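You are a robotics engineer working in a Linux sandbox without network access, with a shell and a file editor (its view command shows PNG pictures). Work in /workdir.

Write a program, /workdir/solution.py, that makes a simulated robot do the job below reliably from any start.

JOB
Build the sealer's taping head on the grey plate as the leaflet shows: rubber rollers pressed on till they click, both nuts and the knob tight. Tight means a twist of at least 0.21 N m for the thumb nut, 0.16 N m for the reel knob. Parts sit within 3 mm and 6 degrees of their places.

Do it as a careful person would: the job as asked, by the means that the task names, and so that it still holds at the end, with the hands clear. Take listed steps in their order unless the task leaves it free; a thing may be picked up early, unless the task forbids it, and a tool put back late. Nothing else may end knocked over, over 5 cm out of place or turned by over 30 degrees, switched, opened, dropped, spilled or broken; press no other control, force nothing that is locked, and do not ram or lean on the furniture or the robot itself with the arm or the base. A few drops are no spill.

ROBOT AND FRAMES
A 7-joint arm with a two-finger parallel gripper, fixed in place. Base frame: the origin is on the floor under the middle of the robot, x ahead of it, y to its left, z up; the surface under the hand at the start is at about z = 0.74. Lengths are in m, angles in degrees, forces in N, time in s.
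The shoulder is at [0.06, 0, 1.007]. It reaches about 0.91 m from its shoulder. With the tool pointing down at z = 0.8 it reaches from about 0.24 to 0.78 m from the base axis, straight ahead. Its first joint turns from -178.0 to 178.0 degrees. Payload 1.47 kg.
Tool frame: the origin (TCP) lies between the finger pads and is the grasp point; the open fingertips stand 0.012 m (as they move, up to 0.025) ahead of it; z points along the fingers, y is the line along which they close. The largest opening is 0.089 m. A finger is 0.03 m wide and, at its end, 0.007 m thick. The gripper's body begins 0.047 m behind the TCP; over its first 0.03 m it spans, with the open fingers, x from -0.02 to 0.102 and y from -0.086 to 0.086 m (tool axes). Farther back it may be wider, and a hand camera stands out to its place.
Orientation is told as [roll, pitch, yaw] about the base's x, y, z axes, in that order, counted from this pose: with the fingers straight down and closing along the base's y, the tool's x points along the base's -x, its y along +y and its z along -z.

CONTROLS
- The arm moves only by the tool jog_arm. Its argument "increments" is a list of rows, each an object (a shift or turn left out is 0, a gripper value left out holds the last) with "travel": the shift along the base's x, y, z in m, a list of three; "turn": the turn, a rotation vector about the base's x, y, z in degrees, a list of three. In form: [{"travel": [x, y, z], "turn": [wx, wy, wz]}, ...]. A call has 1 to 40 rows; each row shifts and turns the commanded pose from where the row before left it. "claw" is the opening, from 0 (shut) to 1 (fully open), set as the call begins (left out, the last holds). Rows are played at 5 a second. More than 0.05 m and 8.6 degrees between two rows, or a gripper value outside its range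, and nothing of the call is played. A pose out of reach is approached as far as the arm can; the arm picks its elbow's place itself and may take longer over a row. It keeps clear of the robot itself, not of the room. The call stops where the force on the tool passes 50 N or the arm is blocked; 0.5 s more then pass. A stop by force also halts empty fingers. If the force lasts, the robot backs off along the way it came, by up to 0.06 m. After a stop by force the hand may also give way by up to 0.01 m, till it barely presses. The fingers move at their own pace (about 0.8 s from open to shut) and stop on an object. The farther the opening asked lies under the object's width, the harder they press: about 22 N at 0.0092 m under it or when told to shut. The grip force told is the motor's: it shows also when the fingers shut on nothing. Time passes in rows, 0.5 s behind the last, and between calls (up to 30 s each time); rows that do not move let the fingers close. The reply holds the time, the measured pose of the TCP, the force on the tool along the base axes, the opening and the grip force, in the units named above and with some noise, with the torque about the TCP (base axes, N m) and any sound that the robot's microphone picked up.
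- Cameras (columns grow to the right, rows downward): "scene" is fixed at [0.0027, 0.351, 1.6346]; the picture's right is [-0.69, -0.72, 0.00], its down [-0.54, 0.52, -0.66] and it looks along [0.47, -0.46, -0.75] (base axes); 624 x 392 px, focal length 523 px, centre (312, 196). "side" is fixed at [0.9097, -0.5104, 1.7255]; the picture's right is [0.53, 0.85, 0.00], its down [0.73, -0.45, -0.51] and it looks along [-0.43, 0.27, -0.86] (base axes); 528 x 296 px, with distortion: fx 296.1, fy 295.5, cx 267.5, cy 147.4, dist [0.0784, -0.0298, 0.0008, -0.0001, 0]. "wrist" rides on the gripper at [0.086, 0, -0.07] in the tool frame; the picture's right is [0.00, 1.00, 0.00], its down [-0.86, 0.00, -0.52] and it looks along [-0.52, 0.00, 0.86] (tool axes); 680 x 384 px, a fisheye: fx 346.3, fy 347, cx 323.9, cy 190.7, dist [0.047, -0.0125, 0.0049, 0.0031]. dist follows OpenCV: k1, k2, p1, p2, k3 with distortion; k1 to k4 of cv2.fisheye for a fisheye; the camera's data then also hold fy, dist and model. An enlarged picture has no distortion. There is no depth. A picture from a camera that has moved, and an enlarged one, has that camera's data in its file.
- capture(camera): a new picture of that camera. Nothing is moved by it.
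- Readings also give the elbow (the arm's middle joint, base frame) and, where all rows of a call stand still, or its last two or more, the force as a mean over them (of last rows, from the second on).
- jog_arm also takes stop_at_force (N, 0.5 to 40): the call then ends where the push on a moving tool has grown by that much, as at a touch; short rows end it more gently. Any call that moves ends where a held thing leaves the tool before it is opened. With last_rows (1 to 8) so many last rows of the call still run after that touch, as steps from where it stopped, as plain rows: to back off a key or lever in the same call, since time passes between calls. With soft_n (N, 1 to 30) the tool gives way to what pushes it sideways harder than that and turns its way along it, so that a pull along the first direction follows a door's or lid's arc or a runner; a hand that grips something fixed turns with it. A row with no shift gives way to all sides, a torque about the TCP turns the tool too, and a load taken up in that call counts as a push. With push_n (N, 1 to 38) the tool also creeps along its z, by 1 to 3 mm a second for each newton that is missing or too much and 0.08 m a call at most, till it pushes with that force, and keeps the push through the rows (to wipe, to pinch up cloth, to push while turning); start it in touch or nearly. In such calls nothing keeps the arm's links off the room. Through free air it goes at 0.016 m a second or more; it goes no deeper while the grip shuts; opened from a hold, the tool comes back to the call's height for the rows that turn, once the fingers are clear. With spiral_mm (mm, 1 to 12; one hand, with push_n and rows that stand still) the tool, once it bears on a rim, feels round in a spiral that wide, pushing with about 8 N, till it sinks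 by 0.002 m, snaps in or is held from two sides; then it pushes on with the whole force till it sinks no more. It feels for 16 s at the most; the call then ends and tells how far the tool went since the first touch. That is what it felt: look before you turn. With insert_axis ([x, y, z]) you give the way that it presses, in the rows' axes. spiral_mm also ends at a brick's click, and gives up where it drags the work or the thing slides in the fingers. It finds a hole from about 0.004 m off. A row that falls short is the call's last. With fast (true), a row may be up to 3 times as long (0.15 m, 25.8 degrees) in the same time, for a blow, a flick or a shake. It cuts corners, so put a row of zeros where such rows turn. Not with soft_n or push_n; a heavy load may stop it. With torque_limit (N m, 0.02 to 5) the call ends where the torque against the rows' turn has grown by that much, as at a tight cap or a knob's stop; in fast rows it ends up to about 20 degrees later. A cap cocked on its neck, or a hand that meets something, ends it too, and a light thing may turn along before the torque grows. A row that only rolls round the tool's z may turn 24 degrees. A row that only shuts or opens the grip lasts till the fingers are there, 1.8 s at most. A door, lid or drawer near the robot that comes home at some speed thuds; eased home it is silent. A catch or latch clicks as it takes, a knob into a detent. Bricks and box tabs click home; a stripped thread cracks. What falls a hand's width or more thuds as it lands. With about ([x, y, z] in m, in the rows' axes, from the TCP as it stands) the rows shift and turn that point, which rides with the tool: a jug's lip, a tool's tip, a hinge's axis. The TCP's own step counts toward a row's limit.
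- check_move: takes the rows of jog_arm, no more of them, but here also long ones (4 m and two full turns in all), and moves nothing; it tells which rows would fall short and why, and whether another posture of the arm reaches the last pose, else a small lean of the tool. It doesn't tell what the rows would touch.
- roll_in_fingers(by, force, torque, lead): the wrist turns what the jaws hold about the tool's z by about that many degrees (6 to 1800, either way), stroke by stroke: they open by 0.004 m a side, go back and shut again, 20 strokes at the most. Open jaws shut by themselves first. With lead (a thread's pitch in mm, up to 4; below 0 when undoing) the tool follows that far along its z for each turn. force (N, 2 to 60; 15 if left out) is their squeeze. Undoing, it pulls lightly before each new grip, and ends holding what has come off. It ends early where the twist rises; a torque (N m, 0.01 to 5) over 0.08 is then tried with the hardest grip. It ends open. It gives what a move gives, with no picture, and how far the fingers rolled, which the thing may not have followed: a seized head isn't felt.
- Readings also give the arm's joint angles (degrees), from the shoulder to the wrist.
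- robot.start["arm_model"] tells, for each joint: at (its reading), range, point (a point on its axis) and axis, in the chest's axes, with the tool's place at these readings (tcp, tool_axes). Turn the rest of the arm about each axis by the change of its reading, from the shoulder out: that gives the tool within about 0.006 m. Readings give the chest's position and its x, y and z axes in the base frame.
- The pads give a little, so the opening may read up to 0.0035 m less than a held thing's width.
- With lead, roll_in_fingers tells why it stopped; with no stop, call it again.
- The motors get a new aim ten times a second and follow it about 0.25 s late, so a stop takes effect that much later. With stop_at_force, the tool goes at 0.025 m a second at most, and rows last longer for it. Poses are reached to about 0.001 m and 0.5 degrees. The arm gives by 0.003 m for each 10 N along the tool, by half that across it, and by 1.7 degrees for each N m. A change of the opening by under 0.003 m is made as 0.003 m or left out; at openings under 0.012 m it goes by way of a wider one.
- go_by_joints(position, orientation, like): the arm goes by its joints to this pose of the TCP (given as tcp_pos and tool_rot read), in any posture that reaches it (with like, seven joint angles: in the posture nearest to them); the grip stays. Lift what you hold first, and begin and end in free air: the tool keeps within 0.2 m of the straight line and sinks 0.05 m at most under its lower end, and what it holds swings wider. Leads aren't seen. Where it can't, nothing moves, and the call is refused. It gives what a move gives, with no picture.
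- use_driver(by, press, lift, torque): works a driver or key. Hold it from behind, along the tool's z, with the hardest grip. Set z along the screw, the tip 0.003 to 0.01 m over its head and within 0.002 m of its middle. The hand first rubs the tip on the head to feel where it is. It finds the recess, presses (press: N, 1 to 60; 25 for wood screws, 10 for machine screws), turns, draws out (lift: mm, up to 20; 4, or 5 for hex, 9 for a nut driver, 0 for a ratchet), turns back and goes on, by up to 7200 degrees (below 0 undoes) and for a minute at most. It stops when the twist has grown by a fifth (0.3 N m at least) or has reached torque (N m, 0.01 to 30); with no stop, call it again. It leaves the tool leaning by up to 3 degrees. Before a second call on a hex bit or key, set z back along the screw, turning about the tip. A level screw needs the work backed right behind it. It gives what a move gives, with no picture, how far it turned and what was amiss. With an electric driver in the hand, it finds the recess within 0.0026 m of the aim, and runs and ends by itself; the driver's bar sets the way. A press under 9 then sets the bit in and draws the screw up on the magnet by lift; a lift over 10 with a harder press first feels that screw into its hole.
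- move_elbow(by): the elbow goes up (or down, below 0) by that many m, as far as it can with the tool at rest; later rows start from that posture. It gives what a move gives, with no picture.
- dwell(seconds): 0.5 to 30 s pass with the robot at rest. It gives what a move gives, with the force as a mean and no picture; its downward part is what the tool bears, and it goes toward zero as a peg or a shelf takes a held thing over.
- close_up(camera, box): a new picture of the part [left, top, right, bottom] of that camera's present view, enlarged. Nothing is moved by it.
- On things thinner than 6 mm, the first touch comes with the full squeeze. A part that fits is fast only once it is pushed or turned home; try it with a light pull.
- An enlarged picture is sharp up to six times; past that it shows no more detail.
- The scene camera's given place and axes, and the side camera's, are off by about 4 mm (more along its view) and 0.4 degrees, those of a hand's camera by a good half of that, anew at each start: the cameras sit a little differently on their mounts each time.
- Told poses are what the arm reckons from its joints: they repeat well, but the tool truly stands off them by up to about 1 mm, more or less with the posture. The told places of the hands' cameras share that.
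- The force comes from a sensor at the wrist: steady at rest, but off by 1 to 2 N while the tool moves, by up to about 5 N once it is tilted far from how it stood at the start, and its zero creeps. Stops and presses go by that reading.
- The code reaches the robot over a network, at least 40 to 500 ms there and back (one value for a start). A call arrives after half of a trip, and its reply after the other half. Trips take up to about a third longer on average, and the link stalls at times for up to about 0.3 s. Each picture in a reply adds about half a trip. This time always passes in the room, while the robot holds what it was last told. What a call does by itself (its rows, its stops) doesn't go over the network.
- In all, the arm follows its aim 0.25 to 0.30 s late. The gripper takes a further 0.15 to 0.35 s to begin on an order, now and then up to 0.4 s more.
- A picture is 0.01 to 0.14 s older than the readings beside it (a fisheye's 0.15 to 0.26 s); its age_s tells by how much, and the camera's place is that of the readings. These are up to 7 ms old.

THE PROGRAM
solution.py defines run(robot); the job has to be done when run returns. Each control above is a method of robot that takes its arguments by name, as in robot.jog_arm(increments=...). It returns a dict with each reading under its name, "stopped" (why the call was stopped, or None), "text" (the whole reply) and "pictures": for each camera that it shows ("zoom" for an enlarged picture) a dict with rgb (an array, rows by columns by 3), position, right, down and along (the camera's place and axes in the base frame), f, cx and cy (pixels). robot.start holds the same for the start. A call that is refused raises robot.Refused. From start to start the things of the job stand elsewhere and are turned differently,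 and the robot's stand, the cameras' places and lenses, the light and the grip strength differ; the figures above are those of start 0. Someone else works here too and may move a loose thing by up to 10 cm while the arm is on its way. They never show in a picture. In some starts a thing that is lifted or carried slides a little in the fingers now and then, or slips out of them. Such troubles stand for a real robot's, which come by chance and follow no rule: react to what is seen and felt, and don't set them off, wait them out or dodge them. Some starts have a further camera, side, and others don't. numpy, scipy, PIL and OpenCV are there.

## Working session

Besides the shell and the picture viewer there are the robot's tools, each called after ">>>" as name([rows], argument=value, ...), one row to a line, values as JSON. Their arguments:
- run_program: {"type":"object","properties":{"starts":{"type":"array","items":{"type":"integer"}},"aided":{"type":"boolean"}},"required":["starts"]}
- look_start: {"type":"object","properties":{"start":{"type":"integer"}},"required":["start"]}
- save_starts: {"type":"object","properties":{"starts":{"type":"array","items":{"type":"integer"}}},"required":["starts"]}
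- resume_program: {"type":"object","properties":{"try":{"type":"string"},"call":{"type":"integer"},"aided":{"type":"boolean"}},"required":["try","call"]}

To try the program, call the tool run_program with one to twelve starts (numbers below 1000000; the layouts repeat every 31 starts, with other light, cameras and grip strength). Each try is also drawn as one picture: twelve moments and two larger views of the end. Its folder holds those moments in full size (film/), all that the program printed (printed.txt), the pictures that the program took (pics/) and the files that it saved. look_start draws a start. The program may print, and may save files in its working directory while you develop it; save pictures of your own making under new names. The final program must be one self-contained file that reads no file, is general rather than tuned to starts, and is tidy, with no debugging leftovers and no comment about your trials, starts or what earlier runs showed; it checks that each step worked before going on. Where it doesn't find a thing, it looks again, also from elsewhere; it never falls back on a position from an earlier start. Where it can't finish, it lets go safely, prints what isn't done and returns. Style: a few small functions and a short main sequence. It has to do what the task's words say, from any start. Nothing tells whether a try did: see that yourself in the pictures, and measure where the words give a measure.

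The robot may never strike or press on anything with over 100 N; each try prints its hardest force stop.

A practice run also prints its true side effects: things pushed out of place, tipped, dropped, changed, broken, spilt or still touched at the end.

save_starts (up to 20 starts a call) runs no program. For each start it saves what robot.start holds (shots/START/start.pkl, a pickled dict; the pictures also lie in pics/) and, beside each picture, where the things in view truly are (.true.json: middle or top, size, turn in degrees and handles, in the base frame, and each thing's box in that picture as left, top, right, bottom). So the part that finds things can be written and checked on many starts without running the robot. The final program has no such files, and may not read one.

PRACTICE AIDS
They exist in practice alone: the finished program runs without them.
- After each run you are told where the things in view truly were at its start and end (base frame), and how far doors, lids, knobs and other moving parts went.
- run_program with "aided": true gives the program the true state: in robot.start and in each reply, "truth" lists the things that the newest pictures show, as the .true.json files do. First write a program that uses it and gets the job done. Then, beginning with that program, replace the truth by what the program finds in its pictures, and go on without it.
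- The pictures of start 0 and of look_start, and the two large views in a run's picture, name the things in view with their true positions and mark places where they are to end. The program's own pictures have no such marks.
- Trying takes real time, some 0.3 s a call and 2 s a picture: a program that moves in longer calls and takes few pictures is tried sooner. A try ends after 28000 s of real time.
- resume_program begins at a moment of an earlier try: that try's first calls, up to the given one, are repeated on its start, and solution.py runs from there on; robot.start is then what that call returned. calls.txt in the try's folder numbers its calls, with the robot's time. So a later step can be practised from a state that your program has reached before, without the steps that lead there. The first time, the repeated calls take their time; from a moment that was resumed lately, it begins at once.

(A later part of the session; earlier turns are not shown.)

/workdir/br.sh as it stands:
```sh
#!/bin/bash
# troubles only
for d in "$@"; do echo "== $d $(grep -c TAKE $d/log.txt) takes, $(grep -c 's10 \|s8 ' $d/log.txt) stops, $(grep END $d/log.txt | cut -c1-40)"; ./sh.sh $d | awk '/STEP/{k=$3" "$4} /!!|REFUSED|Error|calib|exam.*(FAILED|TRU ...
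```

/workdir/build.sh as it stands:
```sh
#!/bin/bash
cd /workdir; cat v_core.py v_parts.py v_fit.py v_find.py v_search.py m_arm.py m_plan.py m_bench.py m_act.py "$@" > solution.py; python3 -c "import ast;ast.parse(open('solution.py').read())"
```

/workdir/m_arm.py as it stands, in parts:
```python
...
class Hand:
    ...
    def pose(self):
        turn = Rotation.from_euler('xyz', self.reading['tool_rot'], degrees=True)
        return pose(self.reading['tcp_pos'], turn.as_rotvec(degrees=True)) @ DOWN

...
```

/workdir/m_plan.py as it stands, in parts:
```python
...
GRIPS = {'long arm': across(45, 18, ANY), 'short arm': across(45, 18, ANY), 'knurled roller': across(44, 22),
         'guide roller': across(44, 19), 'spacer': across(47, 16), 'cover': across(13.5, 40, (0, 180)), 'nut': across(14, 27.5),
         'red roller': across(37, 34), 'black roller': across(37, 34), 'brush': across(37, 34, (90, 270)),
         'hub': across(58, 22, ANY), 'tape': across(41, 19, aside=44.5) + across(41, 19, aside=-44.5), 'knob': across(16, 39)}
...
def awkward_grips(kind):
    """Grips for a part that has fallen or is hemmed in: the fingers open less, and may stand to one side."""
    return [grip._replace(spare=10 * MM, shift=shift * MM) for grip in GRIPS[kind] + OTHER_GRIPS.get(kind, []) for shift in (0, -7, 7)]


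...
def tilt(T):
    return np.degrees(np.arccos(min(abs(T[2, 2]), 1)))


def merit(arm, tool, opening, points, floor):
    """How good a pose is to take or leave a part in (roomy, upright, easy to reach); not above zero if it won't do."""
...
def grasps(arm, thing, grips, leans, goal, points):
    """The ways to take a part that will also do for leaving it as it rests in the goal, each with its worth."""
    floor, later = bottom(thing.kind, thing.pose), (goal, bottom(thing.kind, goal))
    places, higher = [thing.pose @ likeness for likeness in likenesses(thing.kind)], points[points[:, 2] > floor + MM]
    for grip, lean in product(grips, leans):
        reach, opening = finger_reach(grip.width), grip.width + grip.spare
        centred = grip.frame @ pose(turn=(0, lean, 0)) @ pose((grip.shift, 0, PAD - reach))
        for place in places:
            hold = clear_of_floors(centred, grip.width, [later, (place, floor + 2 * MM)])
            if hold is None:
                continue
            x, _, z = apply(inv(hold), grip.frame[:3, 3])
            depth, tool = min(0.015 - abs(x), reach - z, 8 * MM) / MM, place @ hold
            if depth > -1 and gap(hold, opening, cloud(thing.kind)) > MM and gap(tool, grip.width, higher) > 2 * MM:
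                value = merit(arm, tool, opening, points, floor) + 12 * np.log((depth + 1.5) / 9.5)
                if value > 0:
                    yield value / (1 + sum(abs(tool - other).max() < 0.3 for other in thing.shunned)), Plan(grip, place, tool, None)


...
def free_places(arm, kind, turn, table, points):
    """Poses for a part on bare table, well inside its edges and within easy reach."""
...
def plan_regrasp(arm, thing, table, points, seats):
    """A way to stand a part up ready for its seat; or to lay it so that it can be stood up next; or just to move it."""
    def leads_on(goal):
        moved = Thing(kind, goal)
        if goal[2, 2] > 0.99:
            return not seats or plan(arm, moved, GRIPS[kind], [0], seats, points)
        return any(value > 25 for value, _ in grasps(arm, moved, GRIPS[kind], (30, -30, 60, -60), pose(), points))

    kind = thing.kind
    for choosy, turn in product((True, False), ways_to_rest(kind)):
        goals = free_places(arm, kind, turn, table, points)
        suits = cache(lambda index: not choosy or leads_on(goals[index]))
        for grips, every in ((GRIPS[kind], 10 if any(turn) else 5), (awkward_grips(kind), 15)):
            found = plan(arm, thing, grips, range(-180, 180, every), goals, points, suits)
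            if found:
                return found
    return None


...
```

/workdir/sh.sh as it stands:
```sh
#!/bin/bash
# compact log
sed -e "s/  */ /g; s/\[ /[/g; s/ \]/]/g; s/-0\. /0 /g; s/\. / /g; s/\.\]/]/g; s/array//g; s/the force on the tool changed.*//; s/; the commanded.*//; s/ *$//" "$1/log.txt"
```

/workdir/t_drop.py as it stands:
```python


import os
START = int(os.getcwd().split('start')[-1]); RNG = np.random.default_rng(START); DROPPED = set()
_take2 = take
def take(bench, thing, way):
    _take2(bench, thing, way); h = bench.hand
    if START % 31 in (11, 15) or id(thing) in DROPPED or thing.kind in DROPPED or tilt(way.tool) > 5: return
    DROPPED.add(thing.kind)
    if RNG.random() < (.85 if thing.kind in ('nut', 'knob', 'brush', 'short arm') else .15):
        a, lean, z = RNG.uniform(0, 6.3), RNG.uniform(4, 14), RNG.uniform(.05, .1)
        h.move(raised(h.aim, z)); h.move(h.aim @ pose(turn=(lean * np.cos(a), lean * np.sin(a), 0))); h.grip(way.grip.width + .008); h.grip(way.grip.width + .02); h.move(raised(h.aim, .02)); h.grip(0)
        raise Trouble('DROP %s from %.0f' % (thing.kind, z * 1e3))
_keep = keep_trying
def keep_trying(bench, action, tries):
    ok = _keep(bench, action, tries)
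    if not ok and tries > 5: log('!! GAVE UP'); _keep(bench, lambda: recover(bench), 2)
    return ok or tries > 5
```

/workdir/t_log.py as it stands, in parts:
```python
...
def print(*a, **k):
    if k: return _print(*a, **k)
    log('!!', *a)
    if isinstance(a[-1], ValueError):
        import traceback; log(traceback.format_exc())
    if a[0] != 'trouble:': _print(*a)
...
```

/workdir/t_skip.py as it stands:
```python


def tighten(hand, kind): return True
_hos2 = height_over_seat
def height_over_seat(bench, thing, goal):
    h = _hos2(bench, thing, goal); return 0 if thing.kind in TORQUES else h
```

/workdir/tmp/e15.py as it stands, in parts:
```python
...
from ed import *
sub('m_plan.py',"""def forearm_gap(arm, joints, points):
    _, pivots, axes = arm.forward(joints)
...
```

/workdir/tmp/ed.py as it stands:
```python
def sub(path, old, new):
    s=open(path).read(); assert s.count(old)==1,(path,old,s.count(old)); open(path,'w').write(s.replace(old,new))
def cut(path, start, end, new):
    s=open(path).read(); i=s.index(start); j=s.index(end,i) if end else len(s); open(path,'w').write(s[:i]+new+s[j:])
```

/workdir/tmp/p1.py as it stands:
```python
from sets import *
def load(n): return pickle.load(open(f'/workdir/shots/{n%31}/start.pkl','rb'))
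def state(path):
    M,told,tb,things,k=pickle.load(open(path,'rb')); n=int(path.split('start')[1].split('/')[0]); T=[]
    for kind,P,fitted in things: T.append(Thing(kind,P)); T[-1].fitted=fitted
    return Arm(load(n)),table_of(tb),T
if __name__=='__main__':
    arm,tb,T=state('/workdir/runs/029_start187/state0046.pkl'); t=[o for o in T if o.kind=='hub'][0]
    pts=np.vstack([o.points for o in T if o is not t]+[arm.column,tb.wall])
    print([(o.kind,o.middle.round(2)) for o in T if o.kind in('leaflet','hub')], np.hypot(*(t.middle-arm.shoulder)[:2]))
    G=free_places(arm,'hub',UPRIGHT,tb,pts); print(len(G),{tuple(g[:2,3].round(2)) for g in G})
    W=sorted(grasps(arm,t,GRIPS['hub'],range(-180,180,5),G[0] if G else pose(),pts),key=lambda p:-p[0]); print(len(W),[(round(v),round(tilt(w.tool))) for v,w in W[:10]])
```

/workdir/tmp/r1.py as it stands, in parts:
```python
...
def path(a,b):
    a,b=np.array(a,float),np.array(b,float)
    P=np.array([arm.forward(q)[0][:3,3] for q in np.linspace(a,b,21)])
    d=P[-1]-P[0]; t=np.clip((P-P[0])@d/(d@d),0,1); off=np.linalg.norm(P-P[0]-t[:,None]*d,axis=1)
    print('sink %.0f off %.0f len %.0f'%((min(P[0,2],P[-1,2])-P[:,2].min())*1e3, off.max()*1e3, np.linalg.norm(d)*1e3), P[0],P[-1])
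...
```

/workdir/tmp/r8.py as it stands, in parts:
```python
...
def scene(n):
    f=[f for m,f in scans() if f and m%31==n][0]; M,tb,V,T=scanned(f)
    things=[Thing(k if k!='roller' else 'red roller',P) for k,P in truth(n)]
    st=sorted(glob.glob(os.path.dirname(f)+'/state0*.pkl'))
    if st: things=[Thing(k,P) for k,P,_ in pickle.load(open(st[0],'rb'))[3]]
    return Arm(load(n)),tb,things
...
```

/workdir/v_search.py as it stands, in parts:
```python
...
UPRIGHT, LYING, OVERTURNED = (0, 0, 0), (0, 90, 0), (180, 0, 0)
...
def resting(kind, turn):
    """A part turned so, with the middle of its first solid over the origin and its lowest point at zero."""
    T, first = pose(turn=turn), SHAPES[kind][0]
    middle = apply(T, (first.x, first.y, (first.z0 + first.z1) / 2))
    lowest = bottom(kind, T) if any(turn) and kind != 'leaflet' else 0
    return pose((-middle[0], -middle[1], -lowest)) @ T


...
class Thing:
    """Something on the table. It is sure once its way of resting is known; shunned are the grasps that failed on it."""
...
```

```bash
cd /workdir/tmp; cat > x4.py <<'EOF'
from r8 import *
arm,tb,things=scene(int(sys.argv[1])); t=[o for o in things if o.kind=='nut'][0]
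pts=np.vstack([o.points for o in things if o is not t]+[arm.column,tb.wall])
G=free_places(arm,'nut',OVERTURNED,tb,pts); L=free_places(arm,'nut',LYING,tb,pts); L2=free_places(arm,'nut',(0,-90,0),tb,pts)
print(len(G),len(L),len(L2))
for g in G[::12]:
    m=Thing('nut',g); out=[g[:2,3],round(np.hypot(*(g[:2,3]-arm.shoulder[:2])),2), round(cKDTree(pts[:,:2]).query(g[:2,3])[0],3)]
    for LL in (L,L2):
      for grips,every in ((GRIPS['nut'],10),(awkward_grips('nut'),15)):
        W=sorted(grasps(arm,m,grips,range(-180,180,every),LL[0],pts),key=lambda p:-p[0]); out.append([(round(v),round(tilt(w.tool))) for v,w in W[:1]]+[len(W)])
    print(*out)
for LL in (L,L2):
  for g in LL[::12]:
    print(g[:2,3],[round(max([v for v,_ in grasps(arm,Thing('nut',pose(g[:3,3],(0,0,y))@pose(-g[:3,3])@g),GRIPS['nut'],(30,-30,60,-60),pose(),pts)],default=0)) for y in range(0,360,30)])
EOF
python3 x4.py 7
```

```text
72 72 72
[0.09 0.51] 0.52 0.09 [0] [(4, 60), 12] [0] [0]
[0.57 0.03] 0.52 0.084 [0] [(4, 60), 24] [0] [0]
[0.64 0.29] 0.64 0.076 [0] [0] [0] [0]
[ 0.68 -0.09] 0.63 0.067 [0] [(9, 60), 27] [0] [0]
[0.64 0.09] 0.58 0.063 [0] [(9, 60), 12] [0] [0]
[0.02 0.54] 0.55 0.066 [0] [(9, 60), 21] [0] [0]
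[0.09 0.51] [0, 23, 30, 0, 0, 29, 43, 42, 27, 0, 0, 0]
[0.57 0.03] [31, 0, 42, 0, 29, 25, 0, 39, 41, 43, 43, 29]
[0.63 0.29] [0, 0, 0, 0, 36, 30, 0, 0, 0, 42, 0, 0]
[ 0.67 -0.09] [0, 0, 43, 42, 41, 40, 27, 41, 42, 43, 0, 0]
[0.63 0.09] [0, 0, 7, 43, 0, 24, 0, 40, 41, 42, 38, 34]
[0.01 0.54] [6, 2, 0, 26, 39, 43, 43, 42, 40, 27, 0, 41]
[0.1  0.51] [43, 41, 35, 0, 0, 0, 0, 37, 38, 0, 0, 43]
[0.58 0.03] [0, 40, 41, 43, 43, 44, 44, 0, 4, 29, 0, 27]
[0.64 0.29] [0, 0, 27, 42, 0, 0, 0, 0, 0, 0, 42, 0]
[ 0.69 -0.09] [39, 41, 42, 28, 0, 0, 0, 0, 37, 42, 41, 40]
[0.64 0.09] [0, 40, 41, 42, 43, 0, 0, 0, 6, 25, 29, 0]
[0.03 0.54] [43, 42, 40, 27, 0, 1, 18, 0, 0, 25, 6, 43]
```

```bash
cd /workdir; cat > tmp/e16.py <<'EOF'
import sys; sys.path.insert(0,'/workdir/tmp')
from ed import *
sub('m_plan.py',"merit(arm, tool, opening, points, floor) + 12 * np.log((depth + 1.5) / 9.5)","merit(arm, tool, opening, points, floor) * ((depth + 1.5) / 9.5) ** 0.3")
sub('m_plan.py',"""        return any(value > 25 for value, _ in grasps(arm, moved, GRIPS[kind], (30, -30, 60, -60), pose(), points))
""","""        grips, then, least = (GRIPS[kind], UPRIGHT, 25) if goal[2, 2] > -0.99 else (awkward_grips(kind), LYING, 15)
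        return any(value > least for value, _ in grasps(arm, moved, grips, (30, -30, 60, -60), resting(kind, then), points))
""")
sub('m_plan.py',"or to lay it so that it can be stood up next; or just to move it.","or to put it where it can be turned on from; or just to move it.")
EOF
python3 tmp/e16.py; cd tmp; timeout 575 python3 r8.py 7 9 15 19 5 8 2>&1 | awk '/==/{print "";print;next}{printf "%s |", $0} END{print ""}' | sed -e "s/  */ /g; s/, /,/g" | cut -c1-900
```

```text
== 7
 nut (0,90,0) r0.64 gap57: 30>60:0 fit 4s | nut (180,0,0) r0.67 gap41: *60>30:90 30>60:0 fit 9s | knob (0,90,0) r0.59 gap88: 30>60:0 fit 11s | knob (180,0,0) r0.63 gap73: 60>30:90 60>30:0 fit 7s | brush (-90,0,0) r0.70 gap33: 50>40:0 fit 3s | brush (90,0,0) r0.68 gap10: *30>60:0 fit 5s | brush (0,90,0) r0.75 gap61: *30>60:90 30>60:0 fit 6s | short arm (92,0,0) r0.44 gap2: *32>60:0 fit 3s | short arm (-92,0,0) r0.43 gap19: 49>45:0 fit 3s | spacer (0,90,0) r0.76 gap67: *33>60:0 fit 8s | cover (0,0,0) r0.39 gap7: *0>0:0 fit 3s |
== 9
 nut (0,90,0) r0.58 gap32: 30>60:0 fit 4s | nut (180,0,0) r0.64 gap23: *60>30:90 30>60:0 fit 10s | knob (0,90,0) r0.56 gap33: 30>60:0 fit 12s | knob (180,0,0) r0.56 gap26: 60>30:90 33>60:0 fit 7s | short arm (92,0,0) r0.49 gap32: 32>60:0 fit 5s | short arm (-92,0,0) r0.58 gap60: 32>60:0 fit 5s | spacer (0,90,0) r0.70 gap56: 45>45:0 fit 9s | cover (0,0,0) r0.37 gap3: fit 0s |
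== 15
 nut (0,90,0) r0.54 gap65: 30>60:0 fit 2s | nut (180,0,0) r0.49 gap56: *60>30:90 30>60:0 fit 3s | knob (0,90,0) r0.66 gap48: 0>0:90 33>60:0 fit 2s | knob (180,0,0) r0.68 gap46: 60>30:90 33>60:0 fit 3s | brush (-90,0,0) r0.41 gap19: 30>60:0 fit 1s | brush (90,0,0) r0.44 gap43: 30>60:0 fit 1s | brush (0,90,0) r0.41 gap21: *30>60:90 30>60:0 fit 4s | short arm (92,0,0) r0.36 gap55: 2>2:92 32>60:0 fit 4s | short arm (-92,0,0) r0.33 gap19: 32>60:0 fit 2s | spacer (0,90,0) r0.67 gap65: 47>45:0 fit 6s | cover (0,0,0) r0.68 gap10: 35>35:0 fit 1s |
== 19
 nut (0,90,0) r0.68 gap47: 0>0:90 60>30:0 fit 6s | nut (180,0,0) r0.66 gap37: *0>0:180 *60>30:90 30>60:0 fit 119s | knob (0,90,0) r0.70 gap105: 0>0:90 33>60:0 fit 11s | knob (180,0,0) r0.70 gap102: 60>30:90 33>60:0 fit 13s | brush (-90,0,0) r0.66 gap14: 0>0:90 55>35:0 fit 8s | brush (90,0,0) r0.70 gap45: 0>0:90 50>40:0 fit 8s | brush (0,90,0) r0.72 gap34: *30>60:0 fit 5s | short arm (92,0,0) r0.57 gap48: 2>2:92 32>60:0 fit 8s | short arm (-92,0,0) r0.48 gap13: 28>28:92 47>45:0 fit 7s | spacer (0,90,0) r0.61 gap39: 47>45:0 fit 11s | cover (0,0,0) r0.43 gap12: fit 0s |
== 5
 nut (0,90,0) r0.72 gap95: 30>60:0 fit 6s | nut (180,0,0) r0.77 gap58: *60>30:90 30>60:0 fit 12s | knob (0,90,0) r0.81 gap46: 30>30:90 60>30:0 fit 14s | knob (180,0,0) r0.91 gap80: NONE 68s | brush (-90,0,0) r0.36 gap40: 30>60:0 fit 3s | brush (90,0,0) r0.35 gap51: 30>60:0 fit 3s | brush (0,90,0) r0.38 gap4: *0>0:90 *30>60:0 fit 39s | short arm (92,0,0) r0.44 gap16: 35>60:0 fit 4s | short arm (-92,0,0) r0.41 gap23: 32>60:0 fit 4s | spacer (0,90,0) r0.82 gap11: NONE 33s | cover (0,0,0) r0.46 gap2: fit 0s |
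== 8
 nut (0,90,0) r0.77 gap93: 15>0:90 30>60:0 fit 4s | nut (180,0,0) r0.76 gap76: *60>30:90 30>60:0 fit 4s | knob (0,90,0) r0.52 gap55: 30>60:0 fit 2s | knob (180,0,0) r0.45 gap73: 60>30:90 30>60:0 fit 2s | brush (-90,0,0) r0.43 gap38: 50>40:0 fit 1s | brush (90,0,0) r0.48 gap53: 30>60:0 fit 1s | brush (0,90,0) r0.43 gap39: *30>60:0 fit 1s | short arm (92,0,0) r0.45 gap28: 32>60:0 fit 1s | short arm (-92,0,0) r0.40 gap5: 32>60:0 fit 1s | spacer (0,90,0) r0.47 gap23: *33>60:0 fit 4s | cover (0,0,0) r0.45 gap12: fit 0s |
```

```bash
cd /workdir; ./build.sh t_log.py t_drop.py t_skip.py
```

```text
(no output)
```

>>> run_program(starts=[223,230,234,235,225,226,228,232], aided=true)

```text
start 223: the program ran to its end; ended at 1678 s after 871 calls; force stops 0; side effects: none; picture: runs/033_start223/film.png
truly, at the start (base frame, m): taping head plate middle [0.431, -0.21, 0.784], turned -91.0 degrees; long swing arm middle [0.296, 0.092, 0.77], turned -58.0 degrees; short swing arm middle [0.282, 0.3, 0.77], turned 44.0 degrees; knurled roller middle [0.582, -0.01, 0.767], turned -130.0 degrees; guide roller middle [0.409, 0.265, 0.767], turned -67.0 degrees; spacer tube middle [0.371, 0.043, 0.769], turned 104.0 degrees; spacer tube middle [0.573, -0.245, 0.769], turned -145.0 degrees; wiping brush middle [0.275, -0.049, 0.764], turned 17.0 degrees; cover plate middle [0.297, -0.21, 0.748], turned -85.0 degrees; reel hub middle [0.451, -0.474, 0.772], turned -130.0 degrees; parcel tape roll middle [0.423, -0.648, 0.764], turned -113.0 degrees; rubber roller middle [0.503, 0.132, 0.765], turned -70.0 degrees; rubber roller middle [0.607, 0.091, 0.757], turned 123.0 degrees; thumb nut middle [0.551, -0.321, 0.747], turned -153.0 degrees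; thumb nut middle [0.298, -0.515, 0.747], turned 98.0 degrees; reel knob middle [0.275, -0.402, 0.75], turned -41.0 degrees
truly, at the end (base frame, m): taping head plate middle [0.428, -0.208, 0.784], turned -90.0 degrees; long swing arm middle [0.428, -0.088, 0.782], turned 171.0 degrees; short swing arm middle [0.438, -0.205, 0.782], turned -167.0 degrees; knurled roller middle [0.473, -0.129, 0.779], turned 141.0 degrees; guide roller middle [0.473, -0.163, 0.779], turned 113.0 degrees; spacer tube middle [0.473, -0.231, 0.781], turned 14.0 degrees; spacer tube middle [0.473, -0.061, 0.781], turned 80.0 degrees; wiping brush middle [0.389, -0.144, 0.776], turned -90.0 degrees; cover plate middle [0.474, -0.146, 0.818], turned -90.0 degrees; reel hub middle [0.444, -0.313, 0.784], turned -90.0 degrees; parcel tape roll middle [0.443, -0.314, 0.779], turned -64.0 degrees; rubber roller middle [0.382, -0.081, 0.784], turned -22.0 degrees; rubber roller middle [0.401, -0.213, 0.784], turned 178.0 degrees; thumb nut middle [0.473, -0.23, 0.829], turned 116.0 degrees; thumb nut middle [0.473, -0.06, 0.829], turned -19.0 degrees; reel knob middle [0.443, -0.313, 0.833], turned -176.0 degrees
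the taping head is built

start 230: the program ran to its end; ended at 1498 s after 763 calls; force stops 0; side effects: none; picture: runs/033_start230/film.png
truly, at the start (base frame, m): taping head plate middle [0.433, -0.094, 0.784], turned -88.0 degrees; long swing arm middle [0.696, 0.115, 0.77], turned -136.0 degrees; short swing arm middle [0.523, 0.388, 0.77], turned -138.0 degrees; knurled roller middle [0.616, -0.117, 0.767], turned -152.0 degrees; guide roller middle [0.514, 0.117, 0.775], turned -13.0 degrees; spacer tube middle [0.291, 0.242, 0.769], turned 126.0 degrees; spacer tube middle [0.341, 0.278, 0.769], turned 74.0 degrees; wiping brush middle [0.372, 0.158, 0.764], turned 7.0 degrees; cover plate middle [0.273, -0.191, 0.748], turned 78.0 degrees; reel hub middle [0.481, -0.384, 0.772], turned 133.0 degrees; parcel tape roll middle [0.618, -0.544, 0.764], turned -24.0 degrees; rubber roller middle [0.279, 0.031, 0.757], turned 77.0 degrees; rubber roller middle [0.69, 0.232, 0.757], turned 150.0 degrees; thumb nut middle [0.568, -0.284, 0.747], turned -116.0 degrees; thumb nut middle [0.331, -0.574, 0.747], turned 61.0 degrees; reel knob middle [0.453, -0.511, 0.75], turned -24.0 degrees
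truly, at the end (base frame, m): taping head plate middle [0.433, -0.095, 0.784], turned -88.0 degrees; long swing arm middle [0.428, 0.026, 0.782], turned 174.0 degrees; short swing arm middle [0.442, -0.09, 0.782], turned -165.0 degrees; knurled roller middle [0.474, -0.012, 0.779], turned 166.0 degrees; guide roller middle [0.476, -0.047, 0.779], turned -115.0 degrees; spacer tube middle [0.472, 0.055, 0.781], turned 143.0 degrees; spacer tube middle [0.479, -0.115, 0.781], turned -43.0 degrees; wiping brush middle [0.393, -0.033, 0.776], turned 93.0 degrees; cover plate middle [0.476, -0.029, 0.818], turned 93.0 degrees; reel hub middle [0.453, -0.199, 0.784], turned -178.0 degrees; parcel tape roll middle [0.453, -0.2, 0.779], turned 37.0 degrees; rubber roller middle [0.382, 0.031, 0.784], turned 159.0 degrees; rubber roller middle [0.407, -0.1, 0.784], turned 165.0 degrees; thumb nut middle [0.472, 0.055, 0.829], turned 152.0 degrees; thumb nut middle [0.479, -0.115, 0.829], turned -57.0 degrees; reel knob middle [0.453, -0.199, 0.833], turned -157.0 degrees
the taping head is built

start 234: the program ran to its end; ended at 2850 s after 1410 calls; force stops 0; side effects: none; picture: runs/033_start234/film.png
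truly, at the start (base frame, m): taping head plate middle [0.493, -0.201, 0.784], turned -88.0 degrees; long swing arm middle [0.361, 0.202, 0.77], turned 144.0 degrees; short swing arm middle [0.405, 0.001, 0.77], turned 178.0 degrees; knurled roller middle [0.588, -0.003, 0.775], turned -144.0 degrees; guide roller middle [0.558, 0.297, 0.767], turned -40.0 degrees; spacer tube middle [0.32, 0.128, 0.769], turned 132.0 degrees; spacer tube middle [0.465, 0.152, 0.769], turned -136.0 degrees; wiping brush middle [0.314, 0.015, 0.764], turned 34.0 degrees; cover plate middle [0.32, -0.303, 0.748], turned 82.0 degrees; reel hub middle [0.521, -0.493, 0.772], turned -17.0 degrees; parcel tape roll middle [0.578, -0.681, 0.764], turned 81.0 degrees; rubber roller middle [0.502, 0.281, 0.757], turned -168.0 degrees; rubber roller middle [0.338, -0.122, 0.757], turned 36.0 degrees; thumb nut middle [0.635, -0.282, 0.747], turned -2.0 degrees; thumb nut middle [0.414, -0.637, 0.747], turned 176.0 degrees; reel knob middle [0.299, -0.503, 0.75], turned 129.0 degrees
truly, at the end (base frame, m): taping head plate middle [0.492, -0.201, 0.784], turned -87.0 degrees; long swing arm middle [0.486, -0.08, 0.782], turned 174.0 degrees; short swing arm middle [0.501, -0.196, 0.782], turned -164.0 degrees; knurled roller middle [0.533, -0.118, 0.779], turned 129.0 degrees; guide roller middle [0.535, -0.152, 0.779], turned -157.0 degrees; spacer tube middle [0.538, -0.221, 0.781], turned 15.0 degrees; spacer tube middle [0.53, -0.051, 0.781], turned 107.0 degrees; wiping brush middle [0.451, -0.138, 0.776], turned 93.0 degrees; cover plate middle [0.534, -0.136, 0.818], turned 93.0 degrees; reel hub middle [0.512, -0.304, 0.784], turned 2.0 degrees; parcel tape roll middle [0.513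, -0.304, 0.779], turned 132.0 degrees; rubber roller middle [0.44, -0.075, 0.784], turned 171.0 degrees; rubber roller middle [0.466, -0.206, 0.784], turned 164.0 degrees; thumb nut middle [0.667, -0.246, 0.754], turned -34.0 degrees; thumb nut middle [0.529, -0.051, 0.829], turned 64.0 degrees; reel knob middle [0.512, -0.305, 0.833], turned 11.0 degrees
the taping head is built

start 235: the program ran to its end; ended at 1912 s after 995 calls; force stops 0; side effects: none; picture: runs/033_start235/film.png
truly, at the start (base frame, m): taping head plate middle [0.595, 0.212, 0.784], turned -45.0 degrees; long swing arm middle [0.269, 0.563, 0.77], turned -128.0 degrees; short swing arm middle [0.203, 0.437, 0.77], turned -25.0 degrees; knurled roller middle [0.388, 0.482, 0.775], turned -91.0 degrees; guide roller middle [0.24, 0.234, 0.767], turned 94.0 degrees; spacer tube middle [0.376, 0.217, 0.769], turned -105.0 degrees; spacer tube middle [0.337, 0.242, 0.769], turned 39.0 degrees; wiping brush middle [0.528, 0.446, 0.764], turned 151.0 degrees; cover plate middle [0.467, 0.081, 0.748], turned 160.0 degrees; reel hub middle [0.744, -0.063, 0.772], turned 151.0 degrees; parcel tape roll middle [0.862, -0.184, 0.764], turned 106.0 degrees; rubber roller middle [0.204, 0.293, 0.757], turned 83.0 degrees; rubber roller middle [0.483, 0.555, 0.757], turned 6.0 degrees; thumb nut middle [0.604, -0.054, 0.747], turned 100.0 degrees; thumb nut middle [0.681, 0.312, 0.747], turned -78.0 degrees; reel knob middle [0.834, 0.128, 0.75], turned -147.0 degrees
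truly, at the end (base frame, m): taping head plate middle [0.594, 0.212, 0.784], turned -45.0 degrees; long swing arm middle [0.509, 0.297, 0.782], turned -144.0 degrees; short swing arm middle [0.598, 0.221, 0.782], turned -122.0 degrees; knurled roller middle [0.57, 0.301, 0.779], turned 163.0 degrees; guide roller middle [0.594, 0.276, 0.779], turned -11.0 degrees; spacer tube middle [0.522, 0.348, 0.781], turned -136.0 degrees; spacer tube middle [0.642, 0.228, 0.781], turned -51.0 degrees; wiping brush middle [0.523, 0.23, 0.776], turned -45.0 degrees; cover plate middle [0.582, 0.289, 0.818], turned 135.0 degrees; reel hub middle [0.679, 0.148, 0.784], turned 135.0 degrees; parcel tape roll middle [0.68, 0.148, 0.779], turned -156.0 degrees; rubber roller middle [0.472, 0.27, 0.784], turned -144.0 degrees; rubber roller middle [0.579, 0.19, 0.784], turned 48.0 degrees; thumb nut middle [0.642, 0.228, 0.829], turned -35.0 degrees; thumb nut middle [0.522, 0.348, 0.829], turned 138.0 degrees; reel knob middle [0.679, 0.148, 0.833], turned 9.0 degrees
the taping head is built

start 225: the program ran to its end; ended at 1274 s after 712 calls; force stops 0; side effects: none; picture: runs/033_start225/film.png
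truly, at the start (base frame, m): taping head plate middle [0.533, 0.352, 0.784], turned -61.0 degrees; long swing arm middle [0.291, 0.812, 0.77], turned 100.0 degrees; short swing arm middle [0.097, 0.489, 0.77], turned 98.0 degrees; knurled roller middle [0.211, 0.369, 0.767], turned -172.0 degrees; guide roller middle [0.184, 0.59, 0.767], turned -40.0 degrees; spacer tube middle [0.115, 0.398, 0.769], turned 150.0 degrees; spacer tube middle [0.372, 0.612, 0.777], turned -14.0 degrees; wiping brush middle [0.3, 0.429, 0.764], turned 70.0 degrees; cover plate middle [0.378, 0.23, 0.748], turned 153.0 degrees; reel hub middle [0.659, 0.118, 0.772], turned 144.0 degrees; parcel tape roll middle [0.868, 0.032, 0.764], turned -52.0 degrees; rubber roller middle [0.413, 0.702, 0.757], turned -100.0 degrees; rubber roller middle [0.206, 0.752, 0.757], turned -89.0 degrees; thumb nut middle [0.72, 0.211, 0.747], turned -114.0 degrees; thumb nut middle [0.525, 0.127, 0.747], turned -163.0 degrees; reel knob middle [0.549, 0.037, 0.75], turned -137.0 degrees
truly, at the end (base frame, m): taping head plate middle [0.532, 0.352, 0.784], turned -61.0 degrees; long swing arm middle [0.472, 0.458, 0.782], turned -161.0 degrees; short swing arm middle [0.538, 0.36, 0.782], turned -139.0 degrees; knurled roller middle [0.532, 0.443, 0.779], turned -114.0 degrees; guide roller middle [0.549, 0.414, 0.779], turned 19.0 degrees; spacer tube middle [0.582, 0.354, 0.781], turned -165.0 degrees; spacer tube middle [0.499, 0.503, 0.781], turned 45.0 degrees; wiping brush middle [0.468, 0.389, 0.776], turned 119.0 degrees; cover plate middle [0.541, 0.428, 0.818], turned -61.0 degrees; reel hub middle [0.596, 0.268, 0.784], turned 119.0 degrees; parcel tape roll middle [0.596, 0.268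, 0.779], turned -53.0 degrees; rubber roller middle [0.429, 0.443, 0.784], turned -116.0 degrees; rubber roller middle [0.51, 0.337, 0.784], turned 119.0 degrees; thumb nut middle [0.499, 0.503, 0.829], turned 138.0 degrees; thumb nut middle [0.582, 0.355, 0.829], turned 91.0 degrees; reel knob middle [0.596, 0.268, 0.833], turned 104.0 degrees
the taping head is built

start 226: the program ran to its end; ended at 1519 s after 836 calls; force stops 0; side effects: none; picture: runs/033_start226/film.png
truly, at the start (base frame, m): taping head plate middle [0.542, 0.195, 0.784], turned -48.0 degrees; long swing arm middle [0.281, 0.295, 0.77], turned 16.0 degrees; short swing arm middle [0.147, 0.501, 0.77], turned -136.0 degrees; knurled roller middle [0.397, 0.58, 0.751], turned -43.0 degrees; guide roller middle [0.308, 0.496, 0.775], turned 69.0 degrees; spacer tube middle [0.28, 0.634, 0.769], turned -140.0 degrees; spacer tube middle [0.612, 0.324, 0.769], turned 38.0 degrees; wiping brush middle [0.206, 0.348, 0.764], turned -61.0 degrees; cover plate middle [0.438, 0.116, 0.748], turned -46.0 degrees; reel hub middle [0.814, 0.09, 0.772], turned 145.0 degrees; parcel tape roll middle [0.758, -0.056, 0.764], turned 20.0 degrees; rubber roller middle [0.537, 0.489, 0.757], turned 132.0 degrees; rubber roller middle [0.288, 0.174, 0.757], turned -53.0 degrees; thumb nut middle [0.667, -0.125, 0.747], turned 34.0 degrees; thumb nut middle [0.87, -0.17, 0.747], turned -11.0 degrees; reel knob middle [0.598, -0.052, 0.75], turned 71.0 degrees
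truly, at the end (base frame, m): taping head plate middle [0.542, 0.195, 0.784], turned -48.0 degrees; long swing arm middle [0.462, 0.285, 0.782], turned -147.0 degrees; short swing arm middle [0.547, 0.205, 0.782], turned -126.0 degrees; knurled roller middle [0.523, 0.285, 0.779], turned 91.0 degrees; guide roller middle [0.545, 0.26, 0.779], turned -24.0 degrees; spacer tube middle [0.591, 0.209, 0.781], turned 97.0 degrees; spacer tube middle [0.478, 0.336, 0.781], turned -56.0 degrees; wiping brush middle [0.472, 0.218, 0.776], turned -48.0 degrees; cover plate middle [0.534, 0.272, 0.818], turned -48.0 degrees; reel hub middle [0.624, 0.128, 0.784], turned 132.0 degrees; parcel tape roll middle [0.624, 0.128, 0.779], turned -179.0 degrees; rubber roller middle [0.423, 0.26, 0.784], turned -164.0 degrees; rubber roller middle [0.525, 0.175, 0.784], turned 67.0 degrees; thumb nut middle [0.477, 0.335, 0.829], turned -6.0 degrees; thumb nut middle [0.591, 0.209, 0.829], turned -134.0 degrees; reel knob middle [0.624, 0.127, 0.833], turned -67.0 degrees
the taping head is built

start 228: the program ran to its end; ended at 1138 s after 623 calls; force stops 0; side effects: none; picture: runs/033_start228/film.png
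truly, at the start (base frame, m): taping head plate middle [0.538, -0.127, 0.784], turned -85.0 degrees; long swing arm middle [0.354, 0.322, 0.77], turned 5.0 degrees; short swing arm middle [0.394, 0.242, 0.77], turned -128.0 degrees; knurled roller middle [0.288, 0.071, 0.767], turned 110.0 degrees; guide roller middle [0.441, 0.187, 0.75], turned -87.0 degrees; spacer tube middle [0.407, 0.052, 0.769], turned 88.0 degrees; spacer tube middle [0.505, 0.061, 0.754], turned 174.0 degrees; wiping brush middle [0.353, 0.06, 0.764], turned -42.0 degrees; cover plate middle [0.362, -0.167, 0.748], turned 90.0 degrees; reel hub middle [0.587, -0.394, 0.772], turned -95.0 degrees; parcel tape roll middle [0.603, -0.523, 0.764], turned 90.0 degrees; rubber roller middle [0.654, 0.126, 0.757], turned -149.0 degrees; rubber roller middle [0.67, 0.305, 0.757], turned -110.0 degrees; thumb nut middle [0.378, -0.472, 0.747], turned -106.0 degrees; thumb nut middle [0.498, -0.365, 0.747], turned -166.0 degrees; reel knob middle [0.436, -0.582, 0.75], turned -75.0 degrees
truly, at the end (base frame, m): taping head plate middle [0.537, -0.127, 0.784], turned -85.0 degrees; long swing arm middle [0.528, -0.006, 0.782], turned 176.0 degrees; short swing arm middle [0.547, -0.122, 0.782], turned -162.0 degrees; knurled roller middle [0.576, -0.043, 0.779], turned 9.0 degrees; guide roller middle [0.579, -0.078, 0.779], turned 67.0 degrees; spacer tube middle [0.584, -0.145, 0.781], turned 18.0 degrees; spacer tube middle [0.57, 0.024, 0.781], turned -22.0 degrees; wiping brush middle [0.495, -0.067, 0.776], turned -86.0 degrees; cover plate middle [0.577, -0.06, 0.818], turned 95.0 degrees; reel hub middle [0.562, -0.231, 0.784], turned -85.0 degrees; parcel tape roll middle [0.561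, -0.23, 0.779], turned 30.0 degrees; rubber roller middle [0.482, -0.003, 0.784], turned 161.0 degrees; rubber roller middle [0.511, -0.133, 0.784], turned 154.0 degrees; thumb nut middle [0.584, -0.145, 0.829], turned 139.0 degrees; thumb nut middle [0.57, 0.024, 0.829], turned 124.0 degrees; reel knob middle [0.561, -0.23, 0.833], turned 170.0 degrees
the taping head is built

start 232: the program ran to its end; ended at 1150 s after 638 calls; force stops 0; side effects: none; picture: runs/033_start232/film.png
truly, at the start (base frame, m): taping head plate middle [0.539, 0.161, 0.784], turned 133.0 degrees; long swing arm middle [0.261, 0.602, 0.77], turned 134.0 degrees; short swing arm middle [0.293, 0.272, 0.77], turned 147.0 degrees; knurled roller middle [0.554, 0.331, 0.767], turned 53.0 degrees; guide roller middle [0.17, 0.446, 0.767], turned -179.0 degrees; spacer tube middle [0.454, 0.522, 0.748], turned -46.0 degrees; spacer tube middle [0.632, 0.263, 0.769], turned 41.0 degrees; wiping brush middle [0.231, 0.391, 0.764], turned -122.0 degrees; cover plate middle [0.712, 0.266, 0.748], turned -40.0 degrees; reel hub middle [0.797, -0.002, 0.772], turned -62.0 degrees; parcel tape roll middle [0.926, -0.096, 0.764], turned 71.0 degrees; rubber roller middle [0.369, 0.462, 0.765], turned 175.0 degrees; rubber roller middle [0.385, 0.091, 0.757], turned 168.0 degrees; thumb nut middle [0.619, -0.117, 0.747], turned 122.0 degrees; thumb nut middle [0.858, 0.18, 0.747], turned 55.0 degrees; reel knob middle [0.7, -0.085, 0.75], turned 173.0 degrees
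truly, at the end (base frame, m): taping head plate middle [0.538, 0.16, 0.784], turned 132.0 degrees; long swing arm middle [0.62, 0.071, 0.782], turned 33.0 degrees; short swing arm middle [0.535, 0.151, 0.782], turned 54.0 degrees; knurled roller middle [0.559, 0.071, 0.779], turned -25.0 degrees; guide roller middle [0.536, 0.096, 0.779], turned 58.0 degrees; spacer tube middle [0.49, 0.146, 0.781], turned -156.0 degrees; spacer tube middle [0.605, 0.021, 0.781], turned 68.0 degrees; wiping brush middle [0.609, 0.139, 0.776], turned 133.0 degrees; cover plate middle [0.548, 0.084, 0.818], turned -48.0 degrees; reel hub middle [0.456, 0.227, 0.784], turned -47.0 degrees; parcel tape roll middle [0.457, 0.227, 0.779], turned 116.0 degrees; rubber roller middle [0.659, 0.097, 0.784], turned -177.0 degrees; rubber roller middle [0.557, 0.181, 0.784], turned -173.0 degrees; thumb nut middle [0.605, 0.02, 0.829], turned 0.0 degrees; thumb nut middle [0.49, 0.146, 0.829], turned -97.0 degrees; reel knob middle [0.456, 0.227, 0.833], turned 66.0 degrees
the taping head is built
```

```bash
cd /workdir; ./br.sh runs/033_* | grep -v "DROP\|TAKE\|calib" | cut -c1-150
```

```text
== runs/033_start223 27 takes, 10 stops,  871 END wall 1895
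 331 seat nut 4.0 0.76 TRUE [-2.5 -0.2 7] tilt 0/0 <nut clock>
 384 exam nut ok [602.3 -316.9 748.6] [3.4 -5.8 6.6] [143.1 -0.1 -90.3] best 0.35 last 0.35 TRUE [-5.8 0.5 -1.7] tilt 90/65 <nut clock>
 389 conf nut [0 0 0] [0 0 0] 0.24 multi 0.31 TRUE [-5.8 0.5 -1.7] tilt 90/65 <nut clock>
 402 !! the nut is not where it was <nut clock>
 486 conf nut [2.5 0.3 -0] [0 0 1.5] 0.73 TRUE [-3.8 -1.5 0.3] tilt 90/90 <nut clock>
 533 seat nut 7.3 0.69 TRUE [0.9 -0.6 6.6] tilt 0/0 <nut clock>
 870 seat knob 7.4 0.54 TRUE [0.3 0.2 6.9] tilt 0/0 <knob clock>
 871 !! the taping head is built <knob clock>
== runs/033_start225 25 takes, 5 stops,  712 END wall 1752
 281 conf cover [-0.9 3.6 -0] [0.1 0.1 -0.1] 0.87 TRUE [1.5 -3.8 -2.2] tilt 2/0 <cover clock>
 284 conf cover [-0.7 1.6 -0] [0 0 0.3] 0.73 TRUE [2.2 -5.4 -2.2] tilt 2/0 <cover clock>
 319 seat nut 9.1 0.66 TRUE [-1.2 1.1 6.9] tilt 0/0 <nut clock>
 343 seat nut 8.0 0.71 TRUE [-0.2 1.1 6.4] tilt 0/0 <nut clock>
 711 seat knob 6.8 0.58 TRUE [-0.7 0.8 6.8] tilt 0/0 <knob clock>
 712 !! the taping head is built <knob clock>
== runs/033_start226 30 takes, 6 stops,  836 END wall 1908
 244 conf knurled roller [0 0 0] [0 0 -0] 0.19 multi 0.40 TRUE [5 -2 0.2] tilt 90/90 <knurled roller>
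 269 !! the knurled roller is not where it was <knurled roller>
 525 seat nut 7.1 0.71 TRUE [0 0.6 7] tilt 0/0 <nut clock>
 569 seat nut 7.5 0.72 TRUE [0.4 0.2 6.6] tilt 0/0 <nut clock>
 835 seat knob 8.1 0.54 TRUE [0.9 0.2 6.9] tilt 0/0 <knob clock>
 836 !! the taping head is built <knob clock>
== runs/033_start228 22 takes, 8 stops,  623 END wall 1540
 362 seat nut 7.7 0.73 TRUE [0.2 0.5 6.8] tilt 0/0 <nut clock>
 386 seat nut 8.5 0.71 TRUE [0.1 -1 6.6] tilt 0/0 <nut clock>
 622 seat knob 7.6 0.61 TRUE [0.5 0.1 7] tilt 0/0 <knob clock>
 623 !! the taping head is built <knob clock>
== runs/033_start230 25 takes, 10 stops,  763 END wall 1822
 454 seat nut 6.6 0.69 TRUE [1 0.3 6.8] tilt 0/0 <nut clock>
 478 seat nut 6.8 0.75 TRUE [0.6 -1 6.6] tilt 0/0 <nut clock>
 762 seat knob 7.0 0.56 TRUE [0.5 -0.3 7] tilt 0/0 <knob clock>
 763 !! the taping head is built <knob clock>
== runs/033_start232 23 takes, 6 stops,  638 END wall 1620
 177 conf spacer [-0.1 -2.6 0] [0 0 0.3] 0.73 TRUE [0.6 4 -0] tilt 90/90 <spacer clock>
 271 seat nut 5.5 0.71 TRUE [-0.9 0.4 6.7] tilt 0/0 <nut clock>
 320 seat nut 7.2 0.71 TRUE [-0.2 0.2 6.5] tilt 0/0 <nut clock>
 332 !! stopped in row 3: <red roller>
 374 conf red roller [0 0 0] [0 0 -0] 0.02 multi 0.10 TRUE [42.9 36.4 -0] tilt 180/0 <red roller>
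 396 !! the red roller is not where it was <red roller>
 637 seat knob 8.4 0.59 TRUE [0.9 0.4 7] tilt 0/0 <knob clock>
 638 !! the taping head is built <knob clock>
== runs/033_start234 27 takes, 5 stops, 1410 END wall 3140
 312 !! there is no room to take the nut <nut clock>
 357 seat nut 6.7 0.73 TRUE [-1.3 0 6.9] tilt 0/0 <nut clock>
 415 !! there is no room to take the nut <nut clock>
 464 exam nut FAILED [560.7 -130.7 765.3] [0 0 0] [0 0 0] best 0.41 last 0.35 TRUE [-30.5 79.7 63.8] tilt 0/87 <nut clock>
 470 exam nut ok [668.1 -247.4 748.6] [0.7 4.4 5.3] [95.1 39.9 -86.3] best 0.47 last 0.44 TRUE [-2.4 -4 0.1] tilt 90/90 <nut clock>
 482 !! there is no room to take the nut <nut clock>
 531 exam nut ok [668.8 -246 748.6] [0 3.2 5.4] [94.7 40.7 -86.3] best 0.46 last 0.43 TRUE [-2.4 -4.2 0.1] tilt 90/90 <nut clock>
 543 !! there is no room to take the nut <nut clock>
 592 exam nut ok [668.3 -242.3 748.6] [0.6 -0.5 5.4] [95 40.4 -86.7] best 0.46 last 0.41 TRUE [-2.6 -4.2 0.1] tilt 90/90 <nut clock>
 604 !! there is no room to take the nut <nut clock>
 654 exam nut ok [667.5 -246.4 748.6] [0.6 2.3 2.5] [-16.8 19.2 43.6] best 0.41 last 0.40 TRUE [-0.8 -1.5 4] tilt 90/25 <nut clock>
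 666 !! there is no room to take the nut <nut clock>
 713 exam nut ok [667 -246.7 748.6] [1.3 1.1 2.2] [-1.5 160.4 17.7] best 0.42 last 0.33 TRUE [-0.9 -0.1 2.1] tilt 90/22 <nut clock>
 717 conf nut [0 0 0] [0 0 0] 0.21 multi 0.26 flip 0.21 TRUE [-0.9 -0.1 2.1] tilt 90/22 <nut clock>
 730 !! the nut is not where it was <nut clock>
 779 exam nut ok [663.5 -246.3 748.6] [4.7 2.7 3.6] [-24.8 35.1 43.6] best 0.45 last 0.40 TRUE [-0.7 -1.7 2.7] tilt 90/42 <nut clock>
 791 !! there is no room to take the nut <nut clock>
 840 exam nut ok [662.9 -245.3 748.6] [5.4 0.7 2.6] [-16.4 20.7 42.6] best 0.41 last 0.36 TRUE [-1 -0.9 3.9] tilt 90/26 <nut clock>
 852 !! there is no room to take the nut <nut clock>
 901 exam nut ok [667.3 -242.6 748.6] [0.8 -3.3 2.1] [0.8 161.5 20.6] best 0.42 last 0.32 TRUE [-0.7 0.2 2.2] tilt 90/22 <nut clock>
 906 conf nut [0 0 0] [0 0 0] 0.23 multi 0.25 flip 0.20 TRUE [-0.7 0.2 2.2] tilt 90/22 <nut clock>
 919 !! the nut is not where it was <nut clock>
 969 exam nut ok [667.1 -246.2 748.6] [1 1.9 2.7] [-16.4 21.3 44.3] best 0.41 last 0.40 TRUE [-0.9 -1.2 3.9] tilt 90/26 <nut clock>
 981 !! there is no room to take the nut <nut clock>
 981 !! GAVE UP <nut clock>
1409 seat knob 7.7 0.60 TRUE [1 -0.3 7] tilt 0/0 <knob clock>
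1410 !! the taping head is built <knob clock>
== runs/033_start235 35 takes, 7 stops,  995 END wall 2196
 404 seat nut 8.1 0.69 TRUE [-0.1 -0.2 7] tilt 0/0 <nut clock>
 426 seat nut 6.8 0.69 TRUE [0.4 -0.3 6.8] tilt 0/0 <nut clock>
 994 seat knob 7.6 0.54 TRUE [0.4 0.3 7.1] tilt 0/0 <knob clock>
 995 !! the taping head is built <knob clock>
```

```bash
cd /workdir; ./sh.sh runs/033_start232 | awk '$1>=320 && $1<=376' | cut -c1-170; cd runs/033_start234; python3 -c "
import cv2,numpy as np,glob
fs=['f0470_examine_nut.jpg','f0470_examineb_nut.jpg','f0654_examine_nut.jpg','../033_start223/f0384_examine_nut.jpg','../033_start223/f0384_examineb_nut.jpg','../033_start223/f0389_confirm_nut.jpg']
I=[cv2.resize(cv2.imread(f),(400,400)) for f in fs]
cv2.imwrite('/workdir/tmp/v.png',np.vstack([np.hstack(I[:3]),np.hstack(I[3:])]))"
```

```text
 320 seat nut 7.2 0.71 TRUE [-0.2 0.2 6.5] tilt 0/0
 320 STEP red roller clock 552 wall 963 cpu 150
 326 exam red roller ok [368.1 459.3 765] [1.3 1.9 -0] [0.3 -0.3 1.8] best 0.85 last 0.85
 326 TAKE red roller [369.4 461.2 765] tilt 30/90 >60/0 [60 60 0 55 -8 94 -14]
 330 conf red roller [0.3 0.2 -0] [0 0 -1.1] 0.98
 332 jog_ s6 F [-1.2 -0.8 -0.3] z 47.0 w 49.8 g 0 row 3:
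 332 !! trouble: stopped in row 3:
 334 STEP red roller clock 580 wall 991 cpu 155
 340 exam red roller ok [369.7 461.4 764.9] [-0.3 -0.7 0] [0 -0.1 1.6] best 0.93 last 0.88
 340 TAKE red roller [369.4 460.7 765] tilt 30/90 >60/0 [60 24 0 126 82 8 83]
 344 conf red roller [-1.5 0.6 -0] [0 0 -1.4] 0.98
 347 conf red roller [0.4 1.8 0] [0 0 -0.2] 0.95
 350 jog_ shut F [-0.5 -0.4 0.4] z 38.6 w 33.8 g 28
 362 load red roller [0.4 0.4 0 -0.1 -0.6 -0.1] 0.87 0.93
 364 jog_ s4 F [-0.7 -0.1 0] z 40.5 w 33.8 g 28 row 10:
 366 STEP red roller clock 641 wall 1055 cpu 162
 366 TAKE red roller [260 560 765.1] tilt 0/0 >0/0 [70 36 0 97 0 47 -5]
 371 conf red roller [1.1 -0.4 -0] [0 0 0] 1.00
 374 conf red roller [0 0 0] [0 0 -0] 0.02 multi 0.10 TRUE [42.9 36.4 -0] tilt 180/0
 374 LOSE red roller
```

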